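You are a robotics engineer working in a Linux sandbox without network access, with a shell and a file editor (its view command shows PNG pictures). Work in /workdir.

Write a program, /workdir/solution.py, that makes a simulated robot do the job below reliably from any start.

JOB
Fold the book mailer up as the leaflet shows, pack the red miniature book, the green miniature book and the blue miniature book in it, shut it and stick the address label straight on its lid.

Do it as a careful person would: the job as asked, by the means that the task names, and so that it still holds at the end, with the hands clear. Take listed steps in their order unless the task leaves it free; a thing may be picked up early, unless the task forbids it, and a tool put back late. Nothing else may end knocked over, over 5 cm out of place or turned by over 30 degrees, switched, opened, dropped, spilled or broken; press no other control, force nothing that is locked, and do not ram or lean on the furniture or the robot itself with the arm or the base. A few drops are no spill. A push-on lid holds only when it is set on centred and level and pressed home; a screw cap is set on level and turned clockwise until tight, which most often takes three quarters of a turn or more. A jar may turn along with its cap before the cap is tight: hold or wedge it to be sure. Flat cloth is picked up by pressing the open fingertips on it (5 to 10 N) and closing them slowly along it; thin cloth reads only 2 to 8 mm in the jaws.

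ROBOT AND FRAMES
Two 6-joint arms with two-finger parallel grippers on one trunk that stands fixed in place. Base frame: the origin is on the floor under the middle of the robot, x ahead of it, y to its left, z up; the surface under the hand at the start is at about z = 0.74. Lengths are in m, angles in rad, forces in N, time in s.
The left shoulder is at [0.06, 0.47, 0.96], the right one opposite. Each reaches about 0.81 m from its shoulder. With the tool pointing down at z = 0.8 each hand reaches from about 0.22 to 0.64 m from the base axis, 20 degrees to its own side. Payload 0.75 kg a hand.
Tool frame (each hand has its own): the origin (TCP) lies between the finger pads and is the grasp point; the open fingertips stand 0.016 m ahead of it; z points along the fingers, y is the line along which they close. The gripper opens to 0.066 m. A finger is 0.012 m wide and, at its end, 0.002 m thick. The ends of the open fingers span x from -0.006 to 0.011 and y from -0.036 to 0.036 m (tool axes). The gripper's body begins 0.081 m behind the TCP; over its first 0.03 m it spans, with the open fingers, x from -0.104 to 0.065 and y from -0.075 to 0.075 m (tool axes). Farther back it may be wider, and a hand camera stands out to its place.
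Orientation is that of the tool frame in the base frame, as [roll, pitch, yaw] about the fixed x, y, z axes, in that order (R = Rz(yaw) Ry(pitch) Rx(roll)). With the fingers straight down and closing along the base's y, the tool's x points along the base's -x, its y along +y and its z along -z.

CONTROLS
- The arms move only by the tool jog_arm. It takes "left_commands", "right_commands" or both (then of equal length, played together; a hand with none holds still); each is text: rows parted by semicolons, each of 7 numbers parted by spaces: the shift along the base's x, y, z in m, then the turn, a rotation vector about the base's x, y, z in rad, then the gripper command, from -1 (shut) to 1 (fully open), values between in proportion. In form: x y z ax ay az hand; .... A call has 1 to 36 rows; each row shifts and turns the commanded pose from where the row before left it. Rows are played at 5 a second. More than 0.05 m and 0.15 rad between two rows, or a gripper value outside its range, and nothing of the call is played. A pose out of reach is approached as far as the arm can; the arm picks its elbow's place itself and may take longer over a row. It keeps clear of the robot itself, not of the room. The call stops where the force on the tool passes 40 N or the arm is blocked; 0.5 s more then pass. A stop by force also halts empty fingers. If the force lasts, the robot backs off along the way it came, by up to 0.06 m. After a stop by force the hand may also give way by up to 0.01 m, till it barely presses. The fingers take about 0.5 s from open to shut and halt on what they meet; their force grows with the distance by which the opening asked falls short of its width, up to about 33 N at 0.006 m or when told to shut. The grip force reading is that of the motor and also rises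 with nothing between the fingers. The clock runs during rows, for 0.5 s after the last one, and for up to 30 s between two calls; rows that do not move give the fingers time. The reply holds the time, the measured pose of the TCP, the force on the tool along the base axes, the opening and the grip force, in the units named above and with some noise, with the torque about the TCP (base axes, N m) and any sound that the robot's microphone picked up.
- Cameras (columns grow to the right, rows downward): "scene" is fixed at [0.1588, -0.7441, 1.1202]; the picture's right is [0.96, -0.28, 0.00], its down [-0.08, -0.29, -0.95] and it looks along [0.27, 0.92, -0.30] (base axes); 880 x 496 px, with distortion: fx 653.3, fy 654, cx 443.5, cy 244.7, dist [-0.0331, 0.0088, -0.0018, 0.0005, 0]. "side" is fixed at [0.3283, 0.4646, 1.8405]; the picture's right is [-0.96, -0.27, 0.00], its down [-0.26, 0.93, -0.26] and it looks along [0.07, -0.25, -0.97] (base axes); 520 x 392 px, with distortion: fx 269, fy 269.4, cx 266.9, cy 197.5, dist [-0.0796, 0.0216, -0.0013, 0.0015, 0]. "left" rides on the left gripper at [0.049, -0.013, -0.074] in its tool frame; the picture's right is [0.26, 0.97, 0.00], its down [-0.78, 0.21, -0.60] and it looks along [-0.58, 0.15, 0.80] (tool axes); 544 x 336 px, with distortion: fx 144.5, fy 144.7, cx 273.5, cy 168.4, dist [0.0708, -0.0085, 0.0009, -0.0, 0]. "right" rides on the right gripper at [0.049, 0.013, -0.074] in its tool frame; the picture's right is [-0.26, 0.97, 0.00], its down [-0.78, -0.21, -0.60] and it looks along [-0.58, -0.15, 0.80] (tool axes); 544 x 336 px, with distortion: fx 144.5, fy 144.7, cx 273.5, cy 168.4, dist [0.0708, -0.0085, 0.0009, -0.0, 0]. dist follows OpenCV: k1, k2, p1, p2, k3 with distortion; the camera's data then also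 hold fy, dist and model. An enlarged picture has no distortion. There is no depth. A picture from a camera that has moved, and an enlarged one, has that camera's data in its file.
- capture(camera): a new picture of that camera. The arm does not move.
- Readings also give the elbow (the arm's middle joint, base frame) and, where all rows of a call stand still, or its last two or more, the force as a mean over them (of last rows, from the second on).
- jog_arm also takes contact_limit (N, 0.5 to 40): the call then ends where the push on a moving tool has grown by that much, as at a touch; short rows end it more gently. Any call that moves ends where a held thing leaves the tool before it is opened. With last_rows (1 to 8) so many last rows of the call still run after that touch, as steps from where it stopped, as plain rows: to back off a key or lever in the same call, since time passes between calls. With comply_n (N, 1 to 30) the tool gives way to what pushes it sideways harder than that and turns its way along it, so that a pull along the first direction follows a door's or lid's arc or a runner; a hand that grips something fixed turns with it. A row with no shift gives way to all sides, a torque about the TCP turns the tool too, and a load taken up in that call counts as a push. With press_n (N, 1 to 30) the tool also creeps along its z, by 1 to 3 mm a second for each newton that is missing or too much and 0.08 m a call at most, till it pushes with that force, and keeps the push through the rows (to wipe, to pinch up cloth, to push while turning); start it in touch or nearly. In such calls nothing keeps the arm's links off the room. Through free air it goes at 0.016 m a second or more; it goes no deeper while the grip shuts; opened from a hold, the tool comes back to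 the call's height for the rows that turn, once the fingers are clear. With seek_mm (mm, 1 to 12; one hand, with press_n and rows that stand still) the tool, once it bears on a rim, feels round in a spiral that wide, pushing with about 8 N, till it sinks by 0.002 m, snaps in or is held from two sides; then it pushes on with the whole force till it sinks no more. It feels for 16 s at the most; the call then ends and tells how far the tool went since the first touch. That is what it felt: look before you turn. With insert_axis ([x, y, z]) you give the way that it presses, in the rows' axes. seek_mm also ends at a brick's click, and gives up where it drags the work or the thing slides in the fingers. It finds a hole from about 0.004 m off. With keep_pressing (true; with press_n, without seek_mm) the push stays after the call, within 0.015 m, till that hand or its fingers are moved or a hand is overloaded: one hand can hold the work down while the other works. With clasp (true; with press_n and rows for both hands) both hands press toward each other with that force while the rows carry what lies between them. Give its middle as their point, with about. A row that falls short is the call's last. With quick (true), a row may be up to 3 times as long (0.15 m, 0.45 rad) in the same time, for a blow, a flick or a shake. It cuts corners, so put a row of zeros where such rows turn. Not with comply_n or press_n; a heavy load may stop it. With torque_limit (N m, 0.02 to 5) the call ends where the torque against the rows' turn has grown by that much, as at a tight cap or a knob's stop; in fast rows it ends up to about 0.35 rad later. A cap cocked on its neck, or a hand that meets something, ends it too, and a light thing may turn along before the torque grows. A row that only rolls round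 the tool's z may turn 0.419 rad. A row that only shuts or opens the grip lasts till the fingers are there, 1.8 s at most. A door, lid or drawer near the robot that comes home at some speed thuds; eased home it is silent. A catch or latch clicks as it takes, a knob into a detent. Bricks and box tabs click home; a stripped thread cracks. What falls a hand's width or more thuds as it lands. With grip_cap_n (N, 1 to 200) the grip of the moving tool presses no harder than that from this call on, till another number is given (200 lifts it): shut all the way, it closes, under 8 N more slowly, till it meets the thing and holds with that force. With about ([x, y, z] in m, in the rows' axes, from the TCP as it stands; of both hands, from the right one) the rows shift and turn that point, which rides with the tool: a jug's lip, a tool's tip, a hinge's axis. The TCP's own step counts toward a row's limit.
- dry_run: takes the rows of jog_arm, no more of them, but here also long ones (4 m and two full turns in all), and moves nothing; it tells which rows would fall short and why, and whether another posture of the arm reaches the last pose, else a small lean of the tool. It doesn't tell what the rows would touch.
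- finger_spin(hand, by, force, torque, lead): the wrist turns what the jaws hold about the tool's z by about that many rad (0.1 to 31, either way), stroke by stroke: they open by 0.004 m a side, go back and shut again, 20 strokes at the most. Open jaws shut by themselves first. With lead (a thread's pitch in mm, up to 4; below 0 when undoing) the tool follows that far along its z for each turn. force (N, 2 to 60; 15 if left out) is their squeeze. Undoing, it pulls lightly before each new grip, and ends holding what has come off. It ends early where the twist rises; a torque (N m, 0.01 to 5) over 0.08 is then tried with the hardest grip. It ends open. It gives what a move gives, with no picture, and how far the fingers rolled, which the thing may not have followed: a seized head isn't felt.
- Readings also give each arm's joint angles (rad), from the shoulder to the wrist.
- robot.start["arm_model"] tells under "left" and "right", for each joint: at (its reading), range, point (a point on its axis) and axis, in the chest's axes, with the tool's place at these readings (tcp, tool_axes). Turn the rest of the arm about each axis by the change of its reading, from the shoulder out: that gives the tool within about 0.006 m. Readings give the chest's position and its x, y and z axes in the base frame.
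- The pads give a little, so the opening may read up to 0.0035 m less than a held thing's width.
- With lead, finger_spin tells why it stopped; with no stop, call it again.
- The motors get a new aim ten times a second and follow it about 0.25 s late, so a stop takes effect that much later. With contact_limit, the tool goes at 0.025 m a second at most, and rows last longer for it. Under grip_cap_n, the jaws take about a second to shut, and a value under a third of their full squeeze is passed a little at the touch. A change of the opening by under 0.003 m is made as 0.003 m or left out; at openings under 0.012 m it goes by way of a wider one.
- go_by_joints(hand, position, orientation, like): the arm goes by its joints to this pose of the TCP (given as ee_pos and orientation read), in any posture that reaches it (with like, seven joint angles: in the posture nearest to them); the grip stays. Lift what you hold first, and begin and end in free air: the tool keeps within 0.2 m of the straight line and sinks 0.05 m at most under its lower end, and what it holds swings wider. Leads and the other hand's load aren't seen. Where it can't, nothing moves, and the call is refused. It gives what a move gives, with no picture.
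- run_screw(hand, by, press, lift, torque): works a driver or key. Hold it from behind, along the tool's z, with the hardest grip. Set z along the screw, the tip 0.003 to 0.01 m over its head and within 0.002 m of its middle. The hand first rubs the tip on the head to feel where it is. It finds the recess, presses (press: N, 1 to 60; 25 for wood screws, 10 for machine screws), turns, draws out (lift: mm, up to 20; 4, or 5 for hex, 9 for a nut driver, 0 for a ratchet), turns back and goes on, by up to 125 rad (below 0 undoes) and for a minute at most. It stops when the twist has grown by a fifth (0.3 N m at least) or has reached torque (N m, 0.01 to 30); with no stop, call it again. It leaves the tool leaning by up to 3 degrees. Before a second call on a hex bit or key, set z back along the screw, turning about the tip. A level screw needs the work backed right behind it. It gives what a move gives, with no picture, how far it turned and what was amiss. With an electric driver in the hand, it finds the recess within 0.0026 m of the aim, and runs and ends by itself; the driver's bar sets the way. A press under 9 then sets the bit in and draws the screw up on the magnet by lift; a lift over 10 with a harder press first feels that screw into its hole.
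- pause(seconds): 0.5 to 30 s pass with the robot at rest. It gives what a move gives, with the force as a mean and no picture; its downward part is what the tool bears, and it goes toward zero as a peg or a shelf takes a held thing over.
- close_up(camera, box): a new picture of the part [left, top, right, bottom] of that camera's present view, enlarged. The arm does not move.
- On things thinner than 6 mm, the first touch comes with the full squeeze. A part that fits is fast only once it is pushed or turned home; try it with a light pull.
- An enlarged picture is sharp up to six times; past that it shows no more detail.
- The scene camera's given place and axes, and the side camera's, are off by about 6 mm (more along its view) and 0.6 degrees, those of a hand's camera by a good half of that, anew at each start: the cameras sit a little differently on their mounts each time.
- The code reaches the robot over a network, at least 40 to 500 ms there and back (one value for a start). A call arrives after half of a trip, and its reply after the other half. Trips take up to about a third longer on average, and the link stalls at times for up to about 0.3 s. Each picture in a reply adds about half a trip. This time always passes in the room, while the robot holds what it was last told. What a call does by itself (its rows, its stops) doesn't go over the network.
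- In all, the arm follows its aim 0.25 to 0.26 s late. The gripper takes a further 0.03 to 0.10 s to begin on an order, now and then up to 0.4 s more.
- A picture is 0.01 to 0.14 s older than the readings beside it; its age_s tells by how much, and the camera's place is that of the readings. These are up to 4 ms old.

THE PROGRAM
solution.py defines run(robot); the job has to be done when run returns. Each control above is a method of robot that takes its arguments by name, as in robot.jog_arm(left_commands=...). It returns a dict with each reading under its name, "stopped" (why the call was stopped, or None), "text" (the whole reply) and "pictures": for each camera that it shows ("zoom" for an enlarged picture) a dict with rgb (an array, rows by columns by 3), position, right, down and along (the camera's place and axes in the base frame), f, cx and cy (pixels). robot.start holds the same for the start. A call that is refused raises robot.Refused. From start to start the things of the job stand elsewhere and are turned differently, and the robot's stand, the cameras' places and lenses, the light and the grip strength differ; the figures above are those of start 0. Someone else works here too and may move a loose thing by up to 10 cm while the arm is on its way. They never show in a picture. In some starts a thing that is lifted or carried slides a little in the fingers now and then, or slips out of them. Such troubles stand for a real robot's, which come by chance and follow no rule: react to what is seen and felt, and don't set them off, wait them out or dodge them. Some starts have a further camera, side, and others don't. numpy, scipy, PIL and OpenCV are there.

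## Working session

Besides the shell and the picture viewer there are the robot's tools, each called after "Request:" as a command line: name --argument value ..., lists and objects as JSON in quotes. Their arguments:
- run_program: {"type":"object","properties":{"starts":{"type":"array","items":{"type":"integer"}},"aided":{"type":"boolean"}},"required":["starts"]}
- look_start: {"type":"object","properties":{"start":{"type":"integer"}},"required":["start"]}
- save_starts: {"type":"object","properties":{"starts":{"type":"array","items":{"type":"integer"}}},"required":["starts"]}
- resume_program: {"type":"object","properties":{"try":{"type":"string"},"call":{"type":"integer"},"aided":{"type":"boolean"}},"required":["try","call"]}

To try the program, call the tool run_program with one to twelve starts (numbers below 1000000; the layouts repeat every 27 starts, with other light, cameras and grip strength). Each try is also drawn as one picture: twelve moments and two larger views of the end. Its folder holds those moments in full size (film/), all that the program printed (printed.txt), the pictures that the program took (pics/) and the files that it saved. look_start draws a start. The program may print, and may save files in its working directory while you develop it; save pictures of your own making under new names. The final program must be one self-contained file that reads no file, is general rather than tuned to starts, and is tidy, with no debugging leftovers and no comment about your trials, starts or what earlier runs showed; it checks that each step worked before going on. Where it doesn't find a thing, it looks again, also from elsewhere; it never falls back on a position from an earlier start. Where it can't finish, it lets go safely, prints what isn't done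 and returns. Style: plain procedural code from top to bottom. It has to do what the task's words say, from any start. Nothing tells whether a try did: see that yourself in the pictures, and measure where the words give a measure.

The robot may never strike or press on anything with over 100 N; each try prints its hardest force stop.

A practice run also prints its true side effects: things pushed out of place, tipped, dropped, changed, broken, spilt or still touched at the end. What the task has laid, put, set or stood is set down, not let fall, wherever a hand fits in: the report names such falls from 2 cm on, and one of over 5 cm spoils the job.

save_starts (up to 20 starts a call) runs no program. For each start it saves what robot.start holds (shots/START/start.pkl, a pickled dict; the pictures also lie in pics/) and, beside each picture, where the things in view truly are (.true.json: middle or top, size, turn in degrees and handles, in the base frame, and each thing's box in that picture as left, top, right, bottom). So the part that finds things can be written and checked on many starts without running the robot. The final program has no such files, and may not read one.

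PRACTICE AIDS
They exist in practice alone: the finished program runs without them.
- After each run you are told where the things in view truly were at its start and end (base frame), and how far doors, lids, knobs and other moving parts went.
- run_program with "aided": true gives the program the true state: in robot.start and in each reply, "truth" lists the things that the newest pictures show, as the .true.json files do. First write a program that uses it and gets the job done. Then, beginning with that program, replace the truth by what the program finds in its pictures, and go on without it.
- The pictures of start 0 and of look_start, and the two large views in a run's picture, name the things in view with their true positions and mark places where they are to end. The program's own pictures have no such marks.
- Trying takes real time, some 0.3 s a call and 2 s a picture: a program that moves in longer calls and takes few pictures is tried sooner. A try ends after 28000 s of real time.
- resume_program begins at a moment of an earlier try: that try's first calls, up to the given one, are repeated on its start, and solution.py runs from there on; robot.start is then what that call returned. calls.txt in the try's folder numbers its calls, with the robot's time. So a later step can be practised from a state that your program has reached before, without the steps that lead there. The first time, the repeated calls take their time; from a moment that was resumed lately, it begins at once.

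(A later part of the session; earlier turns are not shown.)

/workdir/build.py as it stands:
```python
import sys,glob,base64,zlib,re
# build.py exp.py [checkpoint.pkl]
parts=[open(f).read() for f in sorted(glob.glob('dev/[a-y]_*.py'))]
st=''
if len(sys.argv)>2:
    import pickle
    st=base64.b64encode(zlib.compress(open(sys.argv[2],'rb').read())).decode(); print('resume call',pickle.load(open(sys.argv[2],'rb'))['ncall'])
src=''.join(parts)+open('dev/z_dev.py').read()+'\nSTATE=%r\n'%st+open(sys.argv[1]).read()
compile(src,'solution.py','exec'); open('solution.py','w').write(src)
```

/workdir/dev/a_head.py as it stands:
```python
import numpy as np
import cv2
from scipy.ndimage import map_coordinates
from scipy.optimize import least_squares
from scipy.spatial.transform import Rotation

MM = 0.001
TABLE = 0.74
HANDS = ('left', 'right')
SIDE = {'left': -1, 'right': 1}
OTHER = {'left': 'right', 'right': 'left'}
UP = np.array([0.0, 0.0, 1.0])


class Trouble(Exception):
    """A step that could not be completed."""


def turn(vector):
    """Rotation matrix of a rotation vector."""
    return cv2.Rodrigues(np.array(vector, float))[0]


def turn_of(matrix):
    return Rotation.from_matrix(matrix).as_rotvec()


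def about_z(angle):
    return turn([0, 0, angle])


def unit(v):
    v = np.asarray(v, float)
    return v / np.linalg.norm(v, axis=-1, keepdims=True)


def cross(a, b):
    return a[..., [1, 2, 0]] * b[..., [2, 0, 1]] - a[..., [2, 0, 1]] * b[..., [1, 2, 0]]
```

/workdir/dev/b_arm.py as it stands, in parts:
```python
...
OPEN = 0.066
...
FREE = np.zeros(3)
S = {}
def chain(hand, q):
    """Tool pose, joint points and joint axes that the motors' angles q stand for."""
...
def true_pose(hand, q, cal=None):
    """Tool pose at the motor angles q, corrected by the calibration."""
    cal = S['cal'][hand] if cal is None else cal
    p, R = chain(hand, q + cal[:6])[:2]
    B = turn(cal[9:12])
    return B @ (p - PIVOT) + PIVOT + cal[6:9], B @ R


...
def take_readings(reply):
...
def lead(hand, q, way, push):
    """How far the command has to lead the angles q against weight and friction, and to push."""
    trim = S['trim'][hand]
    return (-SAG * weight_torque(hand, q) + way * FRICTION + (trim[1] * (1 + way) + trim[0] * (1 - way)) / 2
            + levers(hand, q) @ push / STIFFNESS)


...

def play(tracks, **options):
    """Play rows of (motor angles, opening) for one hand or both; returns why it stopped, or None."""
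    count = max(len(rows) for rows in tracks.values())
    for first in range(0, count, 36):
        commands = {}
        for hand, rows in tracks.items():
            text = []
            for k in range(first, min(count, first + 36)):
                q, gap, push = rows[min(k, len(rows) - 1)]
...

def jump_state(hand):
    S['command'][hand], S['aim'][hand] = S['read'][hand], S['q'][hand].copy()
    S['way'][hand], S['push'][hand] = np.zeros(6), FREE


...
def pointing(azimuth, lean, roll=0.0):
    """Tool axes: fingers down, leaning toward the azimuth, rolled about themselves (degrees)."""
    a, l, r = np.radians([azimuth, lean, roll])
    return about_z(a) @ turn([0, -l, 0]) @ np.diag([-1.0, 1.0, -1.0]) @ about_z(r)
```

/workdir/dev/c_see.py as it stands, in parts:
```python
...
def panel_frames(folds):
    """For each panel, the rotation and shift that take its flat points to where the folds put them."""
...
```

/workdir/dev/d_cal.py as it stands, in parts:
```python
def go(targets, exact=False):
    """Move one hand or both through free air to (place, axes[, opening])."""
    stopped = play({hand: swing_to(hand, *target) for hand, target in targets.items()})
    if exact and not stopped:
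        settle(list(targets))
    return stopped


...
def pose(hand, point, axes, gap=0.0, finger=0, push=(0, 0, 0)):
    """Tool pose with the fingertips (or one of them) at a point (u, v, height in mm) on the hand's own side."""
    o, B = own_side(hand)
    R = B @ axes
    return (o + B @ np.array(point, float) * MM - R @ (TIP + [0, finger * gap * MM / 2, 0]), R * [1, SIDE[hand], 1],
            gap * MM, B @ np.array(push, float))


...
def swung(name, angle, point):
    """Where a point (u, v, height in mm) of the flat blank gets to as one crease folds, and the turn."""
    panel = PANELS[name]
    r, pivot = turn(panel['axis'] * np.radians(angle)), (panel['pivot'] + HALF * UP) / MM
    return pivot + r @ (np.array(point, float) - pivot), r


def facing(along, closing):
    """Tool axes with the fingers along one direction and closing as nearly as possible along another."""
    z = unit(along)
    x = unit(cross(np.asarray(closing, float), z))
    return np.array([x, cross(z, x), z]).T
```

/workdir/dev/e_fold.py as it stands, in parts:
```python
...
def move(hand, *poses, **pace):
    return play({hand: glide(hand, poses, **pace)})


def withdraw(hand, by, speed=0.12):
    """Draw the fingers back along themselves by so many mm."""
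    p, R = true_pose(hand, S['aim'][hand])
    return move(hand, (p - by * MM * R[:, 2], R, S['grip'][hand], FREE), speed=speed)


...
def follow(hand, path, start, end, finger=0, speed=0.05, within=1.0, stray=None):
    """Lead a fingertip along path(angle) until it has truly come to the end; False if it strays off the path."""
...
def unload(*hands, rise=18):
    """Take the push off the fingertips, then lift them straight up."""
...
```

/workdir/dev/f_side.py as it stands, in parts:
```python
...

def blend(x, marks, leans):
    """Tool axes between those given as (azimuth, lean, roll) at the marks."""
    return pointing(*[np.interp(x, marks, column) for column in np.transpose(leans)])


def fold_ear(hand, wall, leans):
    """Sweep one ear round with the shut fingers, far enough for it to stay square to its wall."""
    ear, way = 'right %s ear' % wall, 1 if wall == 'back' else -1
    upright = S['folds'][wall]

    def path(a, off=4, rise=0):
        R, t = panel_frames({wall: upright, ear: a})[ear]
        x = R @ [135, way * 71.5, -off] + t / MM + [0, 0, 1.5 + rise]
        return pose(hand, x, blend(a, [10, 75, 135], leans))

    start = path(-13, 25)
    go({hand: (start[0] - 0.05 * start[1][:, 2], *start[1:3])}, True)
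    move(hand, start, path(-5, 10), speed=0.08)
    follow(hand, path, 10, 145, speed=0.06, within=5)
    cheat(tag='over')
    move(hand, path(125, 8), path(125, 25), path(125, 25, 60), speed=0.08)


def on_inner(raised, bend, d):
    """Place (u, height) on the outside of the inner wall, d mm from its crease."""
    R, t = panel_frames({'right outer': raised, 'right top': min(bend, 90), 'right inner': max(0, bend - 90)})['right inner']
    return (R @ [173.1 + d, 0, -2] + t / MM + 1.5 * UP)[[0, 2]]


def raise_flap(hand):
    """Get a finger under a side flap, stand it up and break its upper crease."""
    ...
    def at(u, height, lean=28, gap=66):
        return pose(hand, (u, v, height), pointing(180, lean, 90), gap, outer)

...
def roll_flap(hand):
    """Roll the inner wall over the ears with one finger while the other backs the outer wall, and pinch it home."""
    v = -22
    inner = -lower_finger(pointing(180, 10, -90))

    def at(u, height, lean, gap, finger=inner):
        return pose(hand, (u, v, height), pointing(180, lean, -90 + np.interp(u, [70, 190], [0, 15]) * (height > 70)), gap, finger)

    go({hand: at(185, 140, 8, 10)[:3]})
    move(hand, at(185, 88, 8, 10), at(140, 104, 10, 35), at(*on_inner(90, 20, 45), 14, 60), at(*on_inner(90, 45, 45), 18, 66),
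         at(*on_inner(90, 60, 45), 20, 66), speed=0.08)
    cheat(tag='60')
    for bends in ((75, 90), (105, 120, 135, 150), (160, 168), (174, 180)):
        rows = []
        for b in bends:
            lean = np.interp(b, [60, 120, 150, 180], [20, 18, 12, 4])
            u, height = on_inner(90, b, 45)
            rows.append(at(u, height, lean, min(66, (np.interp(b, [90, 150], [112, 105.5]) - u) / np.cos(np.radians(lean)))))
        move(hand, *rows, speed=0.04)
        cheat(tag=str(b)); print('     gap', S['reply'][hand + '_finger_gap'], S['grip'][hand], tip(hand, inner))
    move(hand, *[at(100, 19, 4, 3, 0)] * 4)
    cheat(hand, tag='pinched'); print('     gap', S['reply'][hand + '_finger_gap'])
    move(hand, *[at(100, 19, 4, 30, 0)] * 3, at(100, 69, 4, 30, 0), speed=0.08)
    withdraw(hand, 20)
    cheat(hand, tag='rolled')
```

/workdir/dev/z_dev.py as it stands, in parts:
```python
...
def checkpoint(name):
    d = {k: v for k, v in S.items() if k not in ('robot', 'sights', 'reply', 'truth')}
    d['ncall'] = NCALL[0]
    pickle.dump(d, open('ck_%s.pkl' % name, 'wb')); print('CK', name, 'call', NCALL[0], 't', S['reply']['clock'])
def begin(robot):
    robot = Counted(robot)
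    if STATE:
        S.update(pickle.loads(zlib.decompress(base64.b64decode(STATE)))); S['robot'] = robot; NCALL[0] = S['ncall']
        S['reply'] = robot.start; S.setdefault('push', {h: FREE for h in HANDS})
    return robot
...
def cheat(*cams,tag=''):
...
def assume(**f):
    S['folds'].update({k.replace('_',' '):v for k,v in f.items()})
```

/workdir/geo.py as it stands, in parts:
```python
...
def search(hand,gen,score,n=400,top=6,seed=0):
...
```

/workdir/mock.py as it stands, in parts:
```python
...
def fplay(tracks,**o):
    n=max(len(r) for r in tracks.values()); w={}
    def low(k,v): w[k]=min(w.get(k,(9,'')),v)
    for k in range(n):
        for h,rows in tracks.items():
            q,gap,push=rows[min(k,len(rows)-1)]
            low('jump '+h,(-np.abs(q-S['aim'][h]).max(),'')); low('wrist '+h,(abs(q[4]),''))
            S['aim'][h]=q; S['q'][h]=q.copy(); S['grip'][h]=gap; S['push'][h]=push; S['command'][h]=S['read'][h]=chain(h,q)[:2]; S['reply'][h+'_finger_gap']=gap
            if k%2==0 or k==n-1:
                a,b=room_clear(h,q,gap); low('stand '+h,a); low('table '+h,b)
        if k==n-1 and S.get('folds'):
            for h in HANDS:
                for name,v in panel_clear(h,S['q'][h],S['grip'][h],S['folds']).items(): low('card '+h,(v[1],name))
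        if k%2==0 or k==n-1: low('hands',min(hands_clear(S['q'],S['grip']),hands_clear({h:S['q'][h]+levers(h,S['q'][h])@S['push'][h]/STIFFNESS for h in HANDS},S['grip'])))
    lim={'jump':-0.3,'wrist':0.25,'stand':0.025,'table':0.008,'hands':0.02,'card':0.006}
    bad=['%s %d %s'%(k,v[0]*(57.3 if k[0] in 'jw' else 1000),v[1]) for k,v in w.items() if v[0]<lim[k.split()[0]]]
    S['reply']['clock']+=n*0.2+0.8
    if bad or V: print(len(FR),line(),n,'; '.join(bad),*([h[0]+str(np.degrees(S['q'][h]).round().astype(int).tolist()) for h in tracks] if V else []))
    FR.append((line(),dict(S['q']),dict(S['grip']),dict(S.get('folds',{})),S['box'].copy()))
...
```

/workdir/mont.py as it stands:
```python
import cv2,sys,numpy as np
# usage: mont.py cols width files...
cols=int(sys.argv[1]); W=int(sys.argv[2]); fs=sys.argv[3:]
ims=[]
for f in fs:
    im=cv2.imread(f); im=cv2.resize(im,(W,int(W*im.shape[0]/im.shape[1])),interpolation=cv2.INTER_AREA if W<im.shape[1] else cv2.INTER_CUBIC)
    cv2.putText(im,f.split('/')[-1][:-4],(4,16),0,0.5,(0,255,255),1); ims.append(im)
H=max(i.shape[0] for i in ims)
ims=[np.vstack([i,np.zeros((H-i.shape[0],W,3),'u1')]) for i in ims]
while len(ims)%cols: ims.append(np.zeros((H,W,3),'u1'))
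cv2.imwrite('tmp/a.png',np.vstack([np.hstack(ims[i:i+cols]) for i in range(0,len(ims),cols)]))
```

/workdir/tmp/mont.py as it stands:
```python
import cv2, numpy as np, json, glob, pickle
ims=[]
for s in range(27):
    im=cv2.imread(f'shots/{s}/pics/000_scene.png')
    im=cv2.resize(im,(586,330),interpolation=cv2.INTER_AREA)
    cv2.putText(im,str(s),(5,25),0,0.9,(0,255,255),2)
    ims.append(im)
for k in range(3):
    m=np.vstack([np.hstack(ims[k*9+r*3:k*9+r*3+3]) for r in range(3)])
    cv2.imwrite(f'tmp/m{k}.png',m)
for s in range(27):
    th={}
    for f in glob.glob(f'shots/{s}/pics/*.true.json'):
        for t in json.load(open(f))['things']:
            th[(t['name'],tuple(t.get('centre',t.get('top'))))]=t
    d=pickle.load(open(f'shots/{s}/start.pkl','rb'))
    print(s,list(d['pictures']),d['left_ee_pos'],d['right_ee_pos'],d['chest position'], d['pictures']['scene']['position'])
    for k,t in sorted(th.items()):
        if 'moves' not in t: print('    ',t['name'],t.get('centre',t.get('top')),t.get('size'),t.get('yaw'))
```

View /workdir/tmp/a.png

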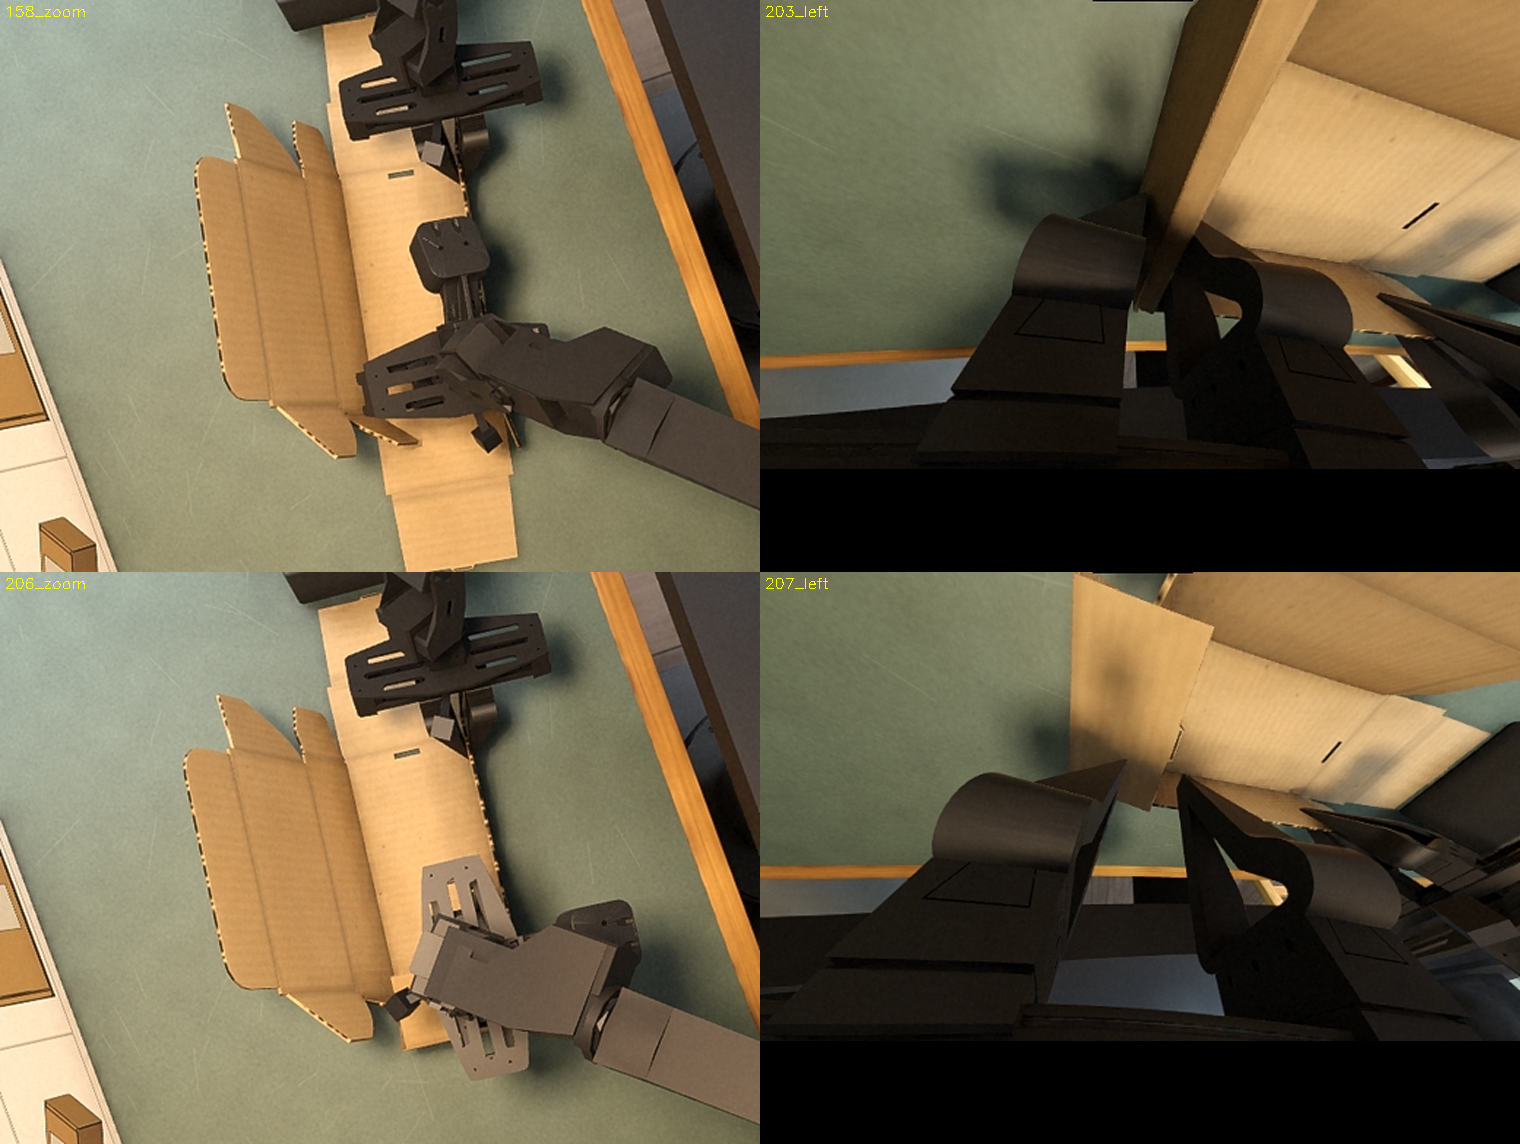

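```bash
cd /workdir && python3 - <<'EOF'
s=open('dev/b_arm.py').read()
a=s.index('def play('); b=s.index('def jump_state')
s=s[:a]+'''def row_text(hand, q, gap, push):
    """One row of a jog, from where the command stands to the motor angles q."""
    S['way'][hand] = np.clip(S['way'][hand] + (q - S['aim'][hand]) / np.radians(0.08), -1, 1)
    p, R = chain(hand, q + lead(hand, q, S['way'][hand], push))[:2]
    p0, R0 = S['command'][hand]
    shift, spin = p - p0, turn_of(R @ R0.T)
    part = 1 / max(1.0, np.linalg.norm(shift) / 0.049, np.linalg.norm(spin) / 0.149)
    shift, spin = (shift * part).round(6), (spin * part).round(6)
    S['command'][hand], S['aim'][hand] = (p0 + shift, turn(spin) @ R0), q
    S['grip'][hand], S['push'][hand] = gap, push
    return ' '.join('%.6f' % x for x in [*shift, *spin, 2 * gap / OPEN - 1])


def play(tracks, **options):
    """Play rows of (motor angles, opening, push) for one hand or both; returns why it stopped, or None."""
    count, first = max(len(rows) for rows in tracks.values()), 0
    while first < count:
        part = range(first, min(count, first + 36))
        reply = S['robot'].jog_arm(**{hand + '_commands': ';'.join(row_text(hand, *rows[min(k, len(rows) - 1)]) for k in part)
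                                      for hand, rows in tracks.items()}, **options)
        take_readings(reply)
        short = [hand for hand in tracks if hand + ' hand out of reach' in reply['text']]
        why = reply['stopped'] or (short and 'the %s hand falls short' % short[0]) or None
        for hand in (tracks if reply['stopped'] else short):
            jump_state(hand)
        if why and 'left the tool' in why and not options:
            first += int(re.search(r'row (\\d+)', why).group(1))
            first -= first == count and len(part) > 1
        elif why:
            print('stopped:', why)
            return why
        else:
            first += 36
    return None


'''+s[b:]
open('dev/b_arm.py','w').write(s)
s=open('dev/a_head.py').read()
open('dev/a_head.py','w').write('import re\n\n'+s)
s=open('dev/f_side.py').read()
a=s.index("    cheat(tag='60')")
s=s[:a]+'''    rows = []
    for b in (75, 90, 105, 120, 135, 150, 160, 168, 176):
        lean = np.interp(b, [60, 120, 150, 180], [20, 18, 12, 4])
        u, height = on_inner(90, b, np.interp(b, [140, 176], [45, 54]))
        rows.append(at(u, height, lean, min(66, (np.interp(b, [90, 150], [112, 105.5]) - u) / np.cos(np.radians(lean)))))
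    move(hand, *rows, speed=0.05)
    down = at(100, 3.5, 3, 12, 0)
    move(hand, down, (*down[:3], -10 * UP))
    cheat(hand, tag='down'); print('     gap', S['reply'][hand + '_finger_gap'])
    checkpoint('down')
    other = OTHER[hand]
    p, R = true_pose(other, S['aim'][other])
    move(other, (p, R, 0, FREE), (p, R, 0.03, FREE), (p, R, 0.03, FREE), (p + 0.06 * UP, R, 0.03, FREE), speed=0.1)
    cheat(tag='front free')

    def fork(a, u=78, gap=14):
        x, r = swung('back', a, (u, 145, 1.5))
        return pose(other, x, facing(pointing(180, 54)[:, 2], r[:, 2]), gap)

    back = S['folds']['back']
    go({other: pose(other, (170, 0, 120), pointing(180, 30, 60), 50)[:3]})
    go({other: fork(back - 4, 165, 56)[:3]}, True)
    move(other, fork(back - 4, 78, 56), fork(back), speed=0.08)
    for a in (80, 88, 94, 100):
        move(other, fork(a)); cheat(other, tag=str(a))
    move(hand, *[(down[0], down[1], 0, -10 * UP)] * 4)
    cheat(hand, tag='pinched'); print('     gap', S['reply'][hand + '_finger_gap'])
    move(other, fork(86, 78, 40), fork(86, 165, 40), speed=0.08)
    cheat(tag='back free')
    move(hand, down, *[at(100, 6, 3, 30, 0)] * 3, at(100, 69, 4, 30, 0), speed=0.08)
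    withdraw(hand, 20)
    cheat(hand, tag='rolled')
'''
open('dev/f_side.py','w').write(s)
EOF
cat > exp/e20.py <<'EOF'
def run(robot):
    robot=begin(robot)
    roll_flap('left'); checkpoint('left')
EOF
python3 build.py exp/e20.py runs/037_start15/ck_raised.pkl && python3 mock.py -q
```

```text
resume call 148
2 roll_flap:882 12 card left -11 left inner
3 roll_flap:884 3 card left -13 left inner
4 roll_flap:889 7 card left -13 left inner
5 roll_flap:897 19 card left -13 left inner
6 roll_flap:898 9 card left -13 left inner
7 roll_flap:899 7 card left -13 left inner
8 roll_flap:901 3 card left -13 left inner
9 roll_flap:901 2 card left -13 left inner
10 roll_flap:901 2 card left -13 left inner
11 roll_flap:901 2 card left -13 left inner
12 roll_flap:902 4 card left -13 left inner
13 roll_flap:904 8 card left -13 left inner
time 38.2
```

Request:
resume_program --try "037_start15" --call 148 --aided true

```text
start 15: the program ran to its end; ended at 330 s after 37 calls; force stops 0; side effects: parcel left side is still touched; parcel left inner is still touched; parcel front is still touched; picture: runs/038_start15/film.png
truly, at the start (base frame, m): book mailer middle [0.338, 0.037, 0.741], turned -91.0 degrees; miniature book middle [0.586, 0.341, 0.76], turned 4.0 degrees; book mailer inside top [0.342, 0.036, 0.743], turned -91.0 degrees; miniature book middle [0.572, 0.448, 0.76], turned 7.0 degrees; miniature book middle [0.559, 0.555, 0.76], turned 10.0 degrees; address label middle [0.358, -0.263, 0.815], turned -94.0 degrees; book mailer back wall middle [0.422, 0.036, 0.741], turned to -0.0 degrees (shut 90.0, open 0.0); book mailer right outer wall middle [0.337, -0.098, 0.741], turned to -0.0 degrees (shut 90.0, open 0.0); book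 mailer front wall middle [0.256, 0.037, 0.741], turned to 0.0 degrees (shut 90.0, open 0.0); book mailer right back ear middle [0.419, -0.087, 0.741], turned to 0.0 degrees (shut 90.0, open 0.0); book mailer right front ear middle [0.256, -0.085, 0.741], turned to -0.0 degrees (shut 90.0, open 0.0); book mailer right wall top middle [0.337, -0.133, 0.741], turned to -0.0 degrees (shut 90.0, open 0.0); book mailer lid middle [0.503, 0.035, 0.741], turned to -0.0 degrees (shut 90.0, open 0.0); book mailer right inner wall middle [0.336, -0.167, 0.741], turned to -0.0 degrees (shut 90.0, open 0.0); book mailer right lid wing middle [0.502, -0.08, 0.741], turned to 0.0 degrees (shut 90.0, open 0.0); book mailer left outer wall middle [0.34, 0.172, 0.741], turned to -0.0 degrees (shut 90.0, open 0.0)
truly, at the end (base frame, m): book mailer middle [0.415, 0.045, 0.807], turned -101.0 degrees; miniature book middle [0.586, 0.341, 0.76], turned 4.0 degrees; book mailer inside top [0.42, 0.044, 0.807], turned -101.0 degrees; miniature book middle [0.572, 0.448, 0.76], turned 7.0 degrees; miniature book middle [0.559, 0.555, 0.76], turned 10.0 degrees; address label middle [0.358, -0.263, 0.815], turned -94.0 degrees; book mailer left front ear middle [0.411, 0.135, 0.871], turned to 89.2 degrees (shut 90.0, open 0.0); book mailer left outer wall middle [0.443, 0.135, 0.861], turned to 89.0 degrees (shut 90.0, open 0.0); book mailer left inner wall middle [0.442, 0.118, 0.863], turned to 107.3 degrees (shut 90.0, open 0.0); book mailer left wall top middle [0.451, 0.124, 0.891], turned to 51.9 degrees (shut 90.0, open 0.0); book mailer left back ear middle [0.485, 0.125, 0.852], turned to 89.0 degrees (shut 90.0, open 0.0); book mailer right front ear middle [0.342, -0.072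, 0.822], turned to -9.6 degrees (shut 90.0, open 0.0); book mailer front wall middle [0.369, 0.043, 0.852], turned to 81.0 degrees (shut 90.0, open 0.0); book mailer right wall top middle [0.383, -0.117, 0.768], turned to 0.3 degrees (shut 90.0, open 0.0); book mailer right inner wall middle [0.377, -0.15, 0.761], turned to 0.3 degrees (shut 90.0, open 0.0); book mailer right outer wall middle [0.389, -0.084, 0.776], turned to 1.0 degrees (shut 90.0, open 0.0)
truly, parts that move: book mailer back wall turns from 90 (shut) to 0 (open) degrees: -0 at the start, -0 to 70.3 on the way, 65.8 at the end; book mailer right outer wall turns from 90 (shut) to 0 (open) degrees: -0 at the start, -0 to 1 on the way, 1 at the end; book mailer front wall turns from 90 (shut) to 0 (open) degrees: 0 at the start, 0 to 92.7 on the way, 81 at the end; book mailer right back ear turns from 90 (shut) to 0 (open) degrees: 0 at the start, -13.5 to 0 on the way, -13.2 at the end; book mailer right front ear turns from 90 (shut) to 0 (open) degrees: -0 at the start, -13.3 to -0 on the way, -9.6 at the end; book mailer right wall top turns from 90 (shut) to 0 (open) degrees: -0 at the start, -0.1 to 0.3 on the way, 0.3 at the end; book mailer lid turns from 90 (shut) to 0 (open) degrees: -0 at the start, -0 to 16.2 on the way, 16.2 at the end; book mailer right inner wall turns from 90 (shut) to 0 (open) degrees: -0 at the start, -0.2 to 0.3 on the way, 0.3 at the end
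  down B=66 F=90 LBE=90 LFE=90 LI=114 LO=90 LT=62 LW=36 RBE=-13 RFE=-9 RW=-17 | [429.   34.6 -95.9] [ -0.9  -1.7 -12. ]
     gap 0.0128
CK down call 155 t 287.3
  front free B=66 F=90 LBE=90 LFE=90 LI=114 LO=90 LT=62 LW=36 RBE=-13 RFE=-9 RW=-17 | [428.8  34.9 -95.9]
   misfit 10.67803460690875
  80 B=69 F=87 LBE=90 LFE=90 LI=119 LO=90 LT=58 LW=36 L=5 RBE=-13 RFE=-9 RW=-8 | [422.6  37.5 -98.6] [-4.5  0.6 -5.3]
   misfit 9.339241771897044
  88 B=70 F=87 LBE=90 LFE=90 LI=120 LO=90 LT=58 LW=36 L=4 RBE=-13 RFE=-9 RW=-11 | [ 405.9   36.4 -107.5] [-6.7  2.7 -1.9]
   misfit 11.192160917668282
  94 B=70 F=87 LBE=90 LFE=90 LI=120 LO=90 LT=59 LW=36 L=7 RBE=-13 RFE=-9 RW=-12 | [ 387.3   38.4 -117. ] [-26.4   5.5  -9. ]
   misfit 8.322543301798158
  100 B=70 F=87 LBE=90 LFE=90 LI=120 LO=90 LT=58 LW=36 L=16 RBE=-13 RFE=-9 RW=-12 | [ 372.7   37.4 -122.9] [-46.3   1.2 -24.2]
   misfit 8.301676089354281
  pinched B=70 F=87 LBE=90 LFE=90 LI=120 LO=90 LT=58 LW=36 L=16 RBE=-13 RFE=-9 RW=-12 | [ 372.2   37.1 -122.8] [-3.6 -6.6 -3.5]
     gap 0.0155
   misfit 10.488689746860679
  back free B=66 tilt=3 F=87 LBE=90 LFE=90 LI=120 LO=90 LT=59 LW=36 L=16 RBE=-13 RFE=-10 RO=9 RW=-12 | [424.9  35.8 -94.7]
   misfit 74.06209309984824
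  rolled B=81 tilt=42 F=81 LBE=89 LFE=89 LI=107 LO=89 LT=52 LW=36 L=16 RBE=-13 RFE=-10 RW=-12 | [390.3  43.5 -99.9] [-1.1 -2.1 -9.4]
CK left call 185 t 328.8
```

```bash
cd /workdir
python3 - <<'EOF'
s=open('dev/f_side.py').read()
a=s.index("    down = at(100, 3.5")
s=s[:a]+'''    cheat(tag='176')
    for gap in (10, 7, 0):
        move(hand, *[at(100, 10, 3, gap, 0)] * 3)
        cheat(tag='gap %d' % gap); print('     gap', S['reply'][hand + '_finger_gap'])
    checkpoint('down')
    move(hand, *[at(100, 10, 3, 40, 0)] * 4)
    cheat(hand, tag='rolled')
'''
s=s.replace('''def blend(''','''def let_go(hand, gap=36, by=60):
    """Take the push off, open the fingers and draw them back."""
    p, R = true_pose(hand, S['aim'][hand])
    move(hand, (p, R, S['grip'][hand], FREE), *[(p, R, gap * MM, FREE)] * 3)
    withdraw(hand, by)


def steady_back(hand, u=86, force=8):
    """Pinch the back wall upright, reaching in over its ear, and press the mailer onto the table with it."""
    axes = facing(pointing(180, 58)[:, 2], (0, -1, 0))
    v = swung('back', S['folds']['back'], (u, 95, 0))[0][1]
    go({hand: pose(hand, (170, v, 80), axes, 50)[:3]}, True)
    move(hand, pose(hand, (150, v, 60), axes, 50), pose(hand, (u, v, 38), axes, 50), speed=0.08)
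    move(hand, *[pose(hand, (u, np.interp(gap, [8, 50], [51.5, v]), 38), axes, gap) for gap in (35, 20, 8, 0, 0, 0)])
    move(hand, pose(hand, (u, 51.5, 38), axes, 0, push=(0, 0, -force)))


def blend(''')
open('dev/f_side.py','w').write(s)
EOF
cat > exp/e20.py <<'EOF'
def run(robot):
    robot=begin(robot)
    let_go('right'); cheat(tag='free')
    go({'right': pose('right', (160, -10, 110), pointing(180, 30, 90), 50)[:3]})
    steady_back('right'); assume(back=90,left_outer=0,left_top=0,left_inner=0); cheat('right',tag='back held'); checkpoint('held')
    roll_flap('left'); checkpoint('left')
EOF
python3 build.py exp/e20.py runs/037_start15/ck_raised.pkl && python3 mock.py -q 6
```

```text
resume call 148
3 steady_back:828 16 table right -3 cam-feeder
4 steady_back:829 7 table right -15 cam-feeder; card right 4 right wing
5 steady_back:830 6 card right 4 right wing
6 steady_back:831 2 card right 4 right wing
9 roll_flap:899 12 card left -8 left wing
10 roll_flap:902 3 card left -8 left wing
11 roll_flap:902 3 card left -8 left wing
12 roll_flap:902 3 card left -8 left wing
13 roll_flap:905 4 card left -8 left wing
time 34.80000000000001
```

View /workdir/tmp/a.png

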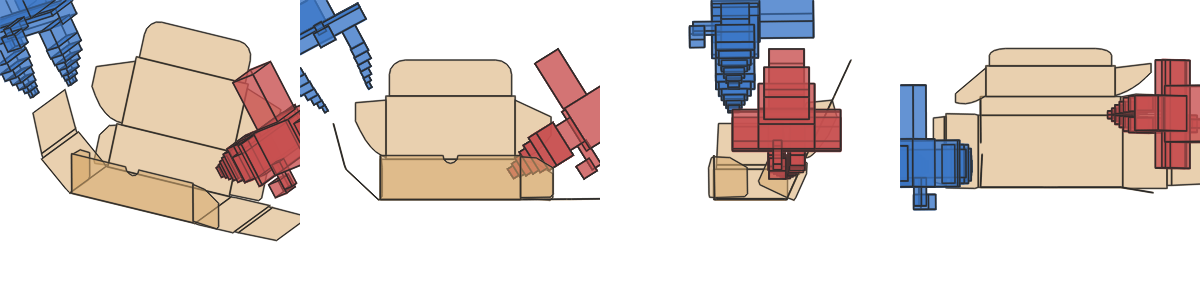

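```bash
cd /workdir && python3 - <<'EOF'
s=open('dev/f_side.py').read()
s=s.replace('''    axes = facing(pointing(180, 58)[:, 2], (0, -1, 0))
''','''    steep, half, axes = [facing(pointing(180, lean)[:, 2], (0, -1, 0)) for lean in (38, 47, 58)]
''').replace("(170, v, 80), axes, 50)","(154, v, 76), steep, 50)").replace("pose(hand, (150, v, 60), axes, 50)","pose(hand, (112, v, 62), half, 50)").replace("    v = -22\n","    v = -29\n")
open('dev/f_side.py','w').write(s)
EOF
python3 build.py exp/e20.py runs/037_start15/ck_raised.pkl && python3 mock.py -q
```

```text
resume call 148
4 steady_back:829 6 card right 4 right wing
5 steady_back:830 6 card right 4 right wing
6 steady_back:831 2 card right 4 right wing
9 roll_flap:899 12 card left -5 left wing
10 roll_flap:902 3 card left -5 left wing
11 roll_flap:902 3 card left -5 left wing
12 roll_flap:902 3 card left -5 left wing
13 roll_flap:905 4 card left -5 left wing
time 34.400000000000006
```

Request:
resume_program --try "037_start15" --call 148 --aided true

```text
start 15: the program ran to its end; ended at 320 s after 26 calls; force stops 0; side effects: parcel right back ear is still touched; picture: runs/039_start15/film.png
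truly, at the start (base frame, m): book mailer middle [0.338, 0.037, 0.741], turned -91.0 degrees; miniature book middle [0.586, 0.341, 0.76], turned 4.0 degrees; book mailer inside top [0.342, 0.036, 0.743], turned -91.0 degrees; miniature book middle [0.572, 0.448, 0.76], turned 7.0 degrees; miniature book middle [0.559, 0.555, 0.76], turned 10.0 degrees; address label middle [0.358, -0.263, 0.815], turned -94.0 degrees; book mailer back wall middle [0.422, 0.036, 0.741], turned to -0.0 degrees (shut 90.0, open 0.0); book mailer right outer wall middle [0.337, -0.098, 0.741], turned to -0.0 degrees (shut 90.0, open 0.0); book mailer front wall middle [0.256, 0.037, 0.741], turned to 0.0 degrees (shut 90.0, open 0.0); book mailer right back ear middle [0.419, -0.087, 0.741], turned to 0.0 degrees (shut 90.0, open 0.0); book mailer right front ear middle [0.256, -0.085, 0.741], turned to -0.0 degrees (shut 90.0, open 0.0); book mailer right wall top middle [0.337, -0.133, 0.741], turned to -0.0 degrees (shut 90.0, open 0.0); book mailer lid middle [0.503, 0.035, 0.741], turned to -0.0 degrees (shut 90.0, open 0.0); book mailer right inner wall middle [0.336, -0.167, 0.741], turned to -0.0 degrees (shut 90.0, open 0.0); book mailer right lid wing middle [0.502, -0.08, 0.741], turned to 0.0 degrees (shut 90.0, open 0.0); book mailer left outer wall middle [0.34, 0.172, 0.741], turned to -0.0 degrees (shut 90.0, open 0.0)
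truly, at the end (base frame, m): book mailer middle [0.43, 0.051, 0.742], turned -96.0 degrees; miniature book middle [0.586, 0.341, 0.76], turned 4.0 degrees; book mailer inside top [0.434, 0.051, 0.743], turned -96.0 degrees; miniature book middle [0.572, 0.448, 0.76], turned 7.0 degrees; miniature book middle [0.559, 0.555, 0.76], turned 10.0 degrees; address label middle [0.358, -0.263, 0.815], turned -94.0 degrees; book mailer left front ear middle [0.408, 0.153, 0.774], turned to 91.3 degrees (shut 90.0, open 0.0); book mailer right back ear middle [0.47, -0.076, 0.772], turned to -0.5 degrees (shut 90.0, open 0.0); book mailer left outer wall middle [0.444, 0.185, 0.747], turned to 9.0 degrees (shut 90.0, open 0.0); book mailer right lid wing middle [0.482, -0.068, 0.854], turned to -22.7 degrees (shut 90.0, open 0.0); book mailer left back ear middle [0.474, 0.158, 0.772], turned to 62.0 degrees (shut 90.0, open 0.0); book mailer right outer wall middle [0.417, -0.083, 0.742], turned to 0.1 degrees (shut 90.0, open 0.0); book mailer left wall top middle [0.448, 0.219, 0.753], turned to 26.4 degrees (shut 90.0, open 0.0); book mailer right wall top middle [0.413, -0.118, 0.742], turned to 0.1 degrees (shut 90.0, open 0.0); book mailer left inner wall middle [0.45, 0.245, 0.775], turned to 5.1 degrees (shut 90.0, open 0.0); book mailer front wall middle [0.375, 0.057, 0.773], turned to 82.8 degrees (shut 90.0, open 0.0)
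truly, parts that move: book mailer back wall turns from 90 (shut) to 0 (open) degrees: -0 at the start, -0 to 88.2 on the way, 88.2 at the end; book mailer right outer wall turns from 90 (shut) to 0 (open) degrees: -0 at the start, -0 to 0.5 on the way, 0.1 at the end; book mailer front wall turns from 90 (shut) to 0 (open) degrees: 0 at the start, 0 to 89.3 on the way, 82.8 at the end; book mailer right back ear turns from 90 (shut) to 0 (open) degrees: 0 at the start, -13.4 to 0.1 on the way, -0.5 at the end; book mailer right front ear turns from 90 (shut) to 0 (open) degrees: -0 at the start, -9.5 to -0 on the way, -9.5 at the end; book mailer right wall top turns from 90 (shut) to 0 (open) degrees: -0 at the start, -0 to 0.1 on the way, 0.1 at the end; book mailer lid turns from 90 (shut) to 0 (open) degrees: -0 at the start, -0.2 to -0 on the way, -0.2 at the end; book mailer right inner wall turns from 90 (shut) to 0 (open) degrees: -0 at the start, -0 to -0 on the way, -0 at the end
  free B=66 F=83 LBE=63 LFE=93 LI=5 LO=43 LT=27 LW=36 RBE=-13 RFE=-9 RW=-17 | [428.5  35.3 -95.7]
  back held B=88 F=84 LBE=63 LFE=93 LW=36 RFE=-10 RW=-23 | [429.2  51.8 -95.1] [ 4.3 -3.3 -3.9]
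CK held call 161 t 296.6
  176 B=89 F=83 LBE=62 LFE=93 LI=5 LO=9 LT=26 LW=36 RFE=-10 RW=-23 | [430.   51.6 -95.6]
  gap 10 B=89 F=83 LBE=62 LFE=93 LI=5 LO=9 LT=26 LW=36 RFE=-10 RW=-23 | [430.2  51.5 -95.7]
     gap 0.0101
  gap 7 B=89 F=83 LBE=62 LFE=93 LI=5 LO=9 LT=26 LW=36 RFE=-10 RW=-23 | [430.2  51.4 -95.7]
     gap 0.0062
  gap 0 B=88 F=83 LBE=62 LFE=91 LI=5 LO=9 LT=26 LW=36 RFE=-10 RW=-23 | [430.3  51.2 -95.8]
     gap 0.0023
CK down call 171 t 316.4
  rolled B=89 F=83 LBE=62 LFE=91 LI=5 LO=9 LT=26 LW=36 RFE=-10 RW=-23 | [430.4  51.2 -95.8] [-1.9 -2.3  1. ]
CK left call 174 t 318.6
```

```bash
cd /workdir && ls runs/039_start15/pics/*.png | tr '\n' ' ' | sed 's/runs.039_start15.pics.//g'; python3 mont.py 3 520 $(ls runs/039_start15/pics/*.png | head -4 ) runs/039_start15/film/09* runs/039_start15/film/10*; tail -28 runs/039_start15/calls.txt | tr '\n' ';'
```

```text
189_zoom.png 192_zoom.png 202_zoom.png 203_right.png 208_zoom.png 210_zoom.png 212_zoom.png 214_zoom.png 216_zoom.png 217_left.png 147 270.1 s jog_arm;148 270.5 s close_up;149 272.7 s jog_arm;150 274.2 s jog_arm;151 274.6 s close_up;152 278.6 s jog_arm;153 282.5 s jog_arm;154 283.8 s jog_arm;155 285.0 s jog_arm;156 286.3 s jog_arm;157 288.4 s jog_arm;158 295.3 s jog_arm;159 296.6 s jog_arm;160 296.9 s close_up;161 297.4 s capture;162 303.7 s jog_arm;163 307.2 s jog_arm;164 310.4 s jog_arm;165 310.8 s close_up;166 312.4 s jog_arm;167 312.8 s close_up;168 314.4 s jog_arm;169 314.7 s close_up;170 316.4 s jog_arm;171 316.8 s close_up;172 318.6 s jog_arm;173 318.9 s close_up;174 319.5 s capture;
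```

View /workdir/tmp/a.png

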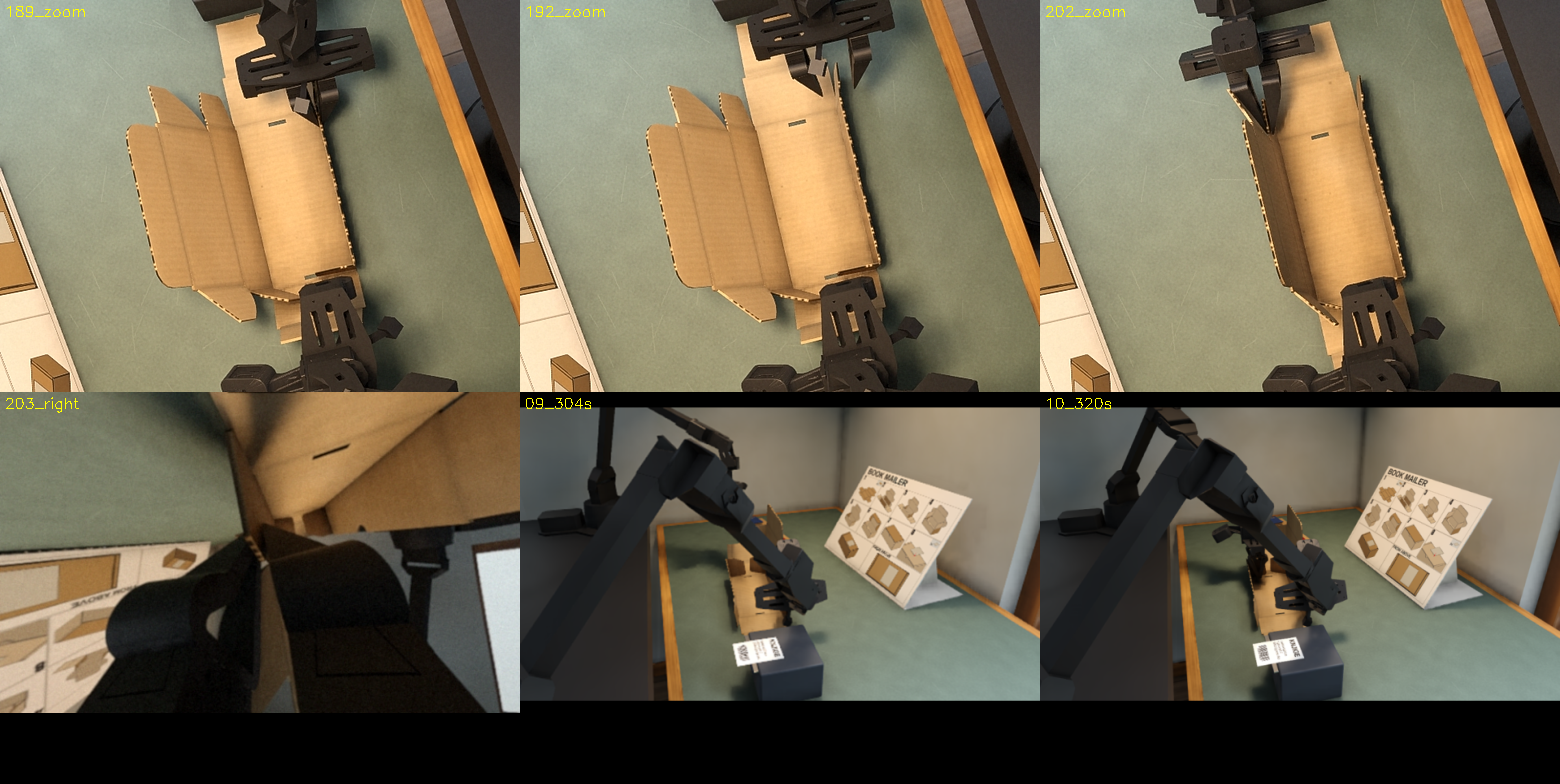

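```bash
cd /workdir
python3 - <<'EOF'
s=open('dev/f_side.py').read()
a=s.index('def fold_ear'); b=s.index('def on_inner')
s=s[:a]+'''def on_ear(wall, upright, angle, off, r=35):
    """Place (u, v, height) so far off the outside of an ear."""
    ear = 'right %s ear' % wall
    R, t = panel_frames({wall: upright, ear: angle})[ear]
    return R @ [100 + r, 71.5 if wall == 'back' else -71.5, -off] + t / MM + 1.5 * UP


def fold_back_ear(hand):
    """Sweep the back ear round from under the wing, then crease it hard from in front."""
    back, front = S['folds']['back'], pointing(98, 32, -82)

    def sweep(a, off=4):
        return pose(hand, on_ear('back', back, a, off), blend(a, [10, 80], [(200, 52, 30), (178, 52, 5)]))

    go({hand: pose(hand, (185, 90, 85), pointing(195, 40, 25))[:3]}, True)
    move(hand, sweep(-13, 25), sweep(-5, 10), *[sweep(a) for a in range(10, 101, 15)], speed=0.08)
    cheat(tag='swept')
    move(hand, pose(hand, (150, 15, 30), pointing(178, 45, 5)), pose(hand, (165, 20, 50), pointing(165, 20, -15)), speed=0.1)
    go({hand: pose(hand, (155, 22, 24), front)[:3]})
    cheat(tag='turned')

    def press(a):
        return pose(hand, on_ear('back', back, a, 4), front)

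    move(hand, pose(hand, (100, 20, 22), front), speed=0.08)
    follow(hand, press, 100, 168, speed=0.06, within=5)
    cheat(tag='over')
    move(hand, pose(hand, (62, 18, 24), front), pose(hand, (62, -10, 85), front), speed=0.1)


def fold_front_ear(hand):
    """Sweep the front ear round and crease it hard, then push the front wall upright again."""
    front, axes = S['folds']['front'], pointing(100, 25, -70)

    def sweep(a, off=4):
        return pose(hand, on_ear('front', front, a, off), blend(a, [10, 135], [(96, 27, -40), (131, 14, -20)]))

    start = sweep(-13, 25)
    go({hand: (start[0] + 0.065 * UP, *start[1:3])}, True)
    move(hand, start, sweep(-5, 10), speed=0.08)
    follow(hand, sweep, 10, 150, speed=0.07, within=5)
    cheat(tag='over')
    move(hand, pose(hand, (62, -12, 24), pointing(131, 14, -20)), pose(hand, (62, -12, 85), pointing(131, 14, -20)), speed=0.1)
    cheat(tag='ear')
    move(hand, pose(hand, (62, -100, 85), axes), pose(hand, (62, -95, 45), axes), pose(hand, (62, -48, 48), axes),
         pose(hand, (62, -80, 48), axes), pose(hand, (70, -90, 85), axes), speed=0.1)


'''+s[b:]
s=s.replace("v = swung('back', S['folds']['back'], (u, 95, 0))[0][1]","v = swung('back', S['folds']['back'], (u, 110, 0))[0][1] + 3").replace("steep, 50)","steep, 56)").replace("half, 50)","half, 56)").replace("axes, 50), speed","axes, 56), speed").replace("    v = -29\n","    v = -24\n")
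open('dev/f_side.py','w').write(s)
EOF
cat > exp/e19.py <<'EOF'
def run(robot):
    robot=begin(robot)
    steady_back('right'); assume(back=90); unload('left',rise=80); cheat('right',tag='pinched'); checkpoint('held')
    fold_back_ear('left'); assume(left_back_ear=88); cheat(tag='back ear')
    fold_front_ear('left'); assume(left_front_ear=88); cheat(tag='front ear'); checkpoint('ears')
    raise_flap('left'); cheat(tag='raised'); checkpoint('raised')
    roll_flap('left'); checkpoint('left')
EOF
python3 build.py exp/e19.py runs/036_start15/ck_walls.pkl && python3 mock.py -q
```

```text
resume call 105
1 steady_back:829 6 card right 5 right wing
2 steady_back:830 6 card right 5 right wing
3 steady_back:831 2 card right 5 right wing
4 unload:689 8 card right 5 right wing
5 fold_back_ear:853 25 card right 5 right wing
6 fold_back_ear:854 15 card right 5 right wing
7 fold_back_ear:856 8 card right 5 right wing
8 fold_back_ear:857 10 wrist left 14 ; card right 5 right wing
9 fold_back_ear:863 4 card right 5 right wing
10 follow:656 12 card left -4 lid; card right 5 right wing
11 fold_back_ear:866 6 card right 5 right wing
12 fold_front_ear:877 9 card right 5 right wing
13 fold_front_ear:878 7 card right 5 right wing
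14 follow:656 25 card right 5 right wing
15 fold_front_ear:881 6 card left 2 tuck; card right 5 right wing
16 fold_front_ear:883 15 card right 5 right wing
17 raise_flap:901 15 card right 5 right wing
18 raise_flap:902 5 card right 5 right wing
19 scoop:676 6 card right 5 right wing
20 follow:656 20 card right 5 right wing
21 raise_flap:905 9 card right 5 right wing
22 raise_flap:907 24 card right 5 right wing
23 raise_flap:910 8 card right 5 right wing
24 roll_flap:921 26 card right 5 right wing
25 roll_flap:922 13 card right 5 right wing
26 roll_flap:929 12 card right 5 right wing
27 roll_flap:932 3 card right 5 right wing
28 roll_flap:932 3 card right 5 right wing
29 roll_flap:932 3 card right 5 right wing
30 roll_flap:935 4 card right 5 right wing
time 88.79999999999998
```

```bash
cd /workdir && sed -i 's/pointing(98, 32, -82)/pointing(94, 39, -88)/; s/(155, 22, 24)/(155, 24, 26)/; s/(100, 20, 22)/(100, 20, 25)/; s/71.5 if wall == .back. else -71.5/74 if wall == '"'back'"' else -72/' dev/f_side.py && sed -i "s/'card':0.006/'card':0.004/" mock.py && python3 build.py exp/e19.py runs/036_start15/ck_walls.pkl && python3 mock.py -q
```

```text
resume call 105
10 follow:656 12 card left -8 front
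15 fold_front_ear:881 6 card left 2 tuck
time 89.39999999999998
```

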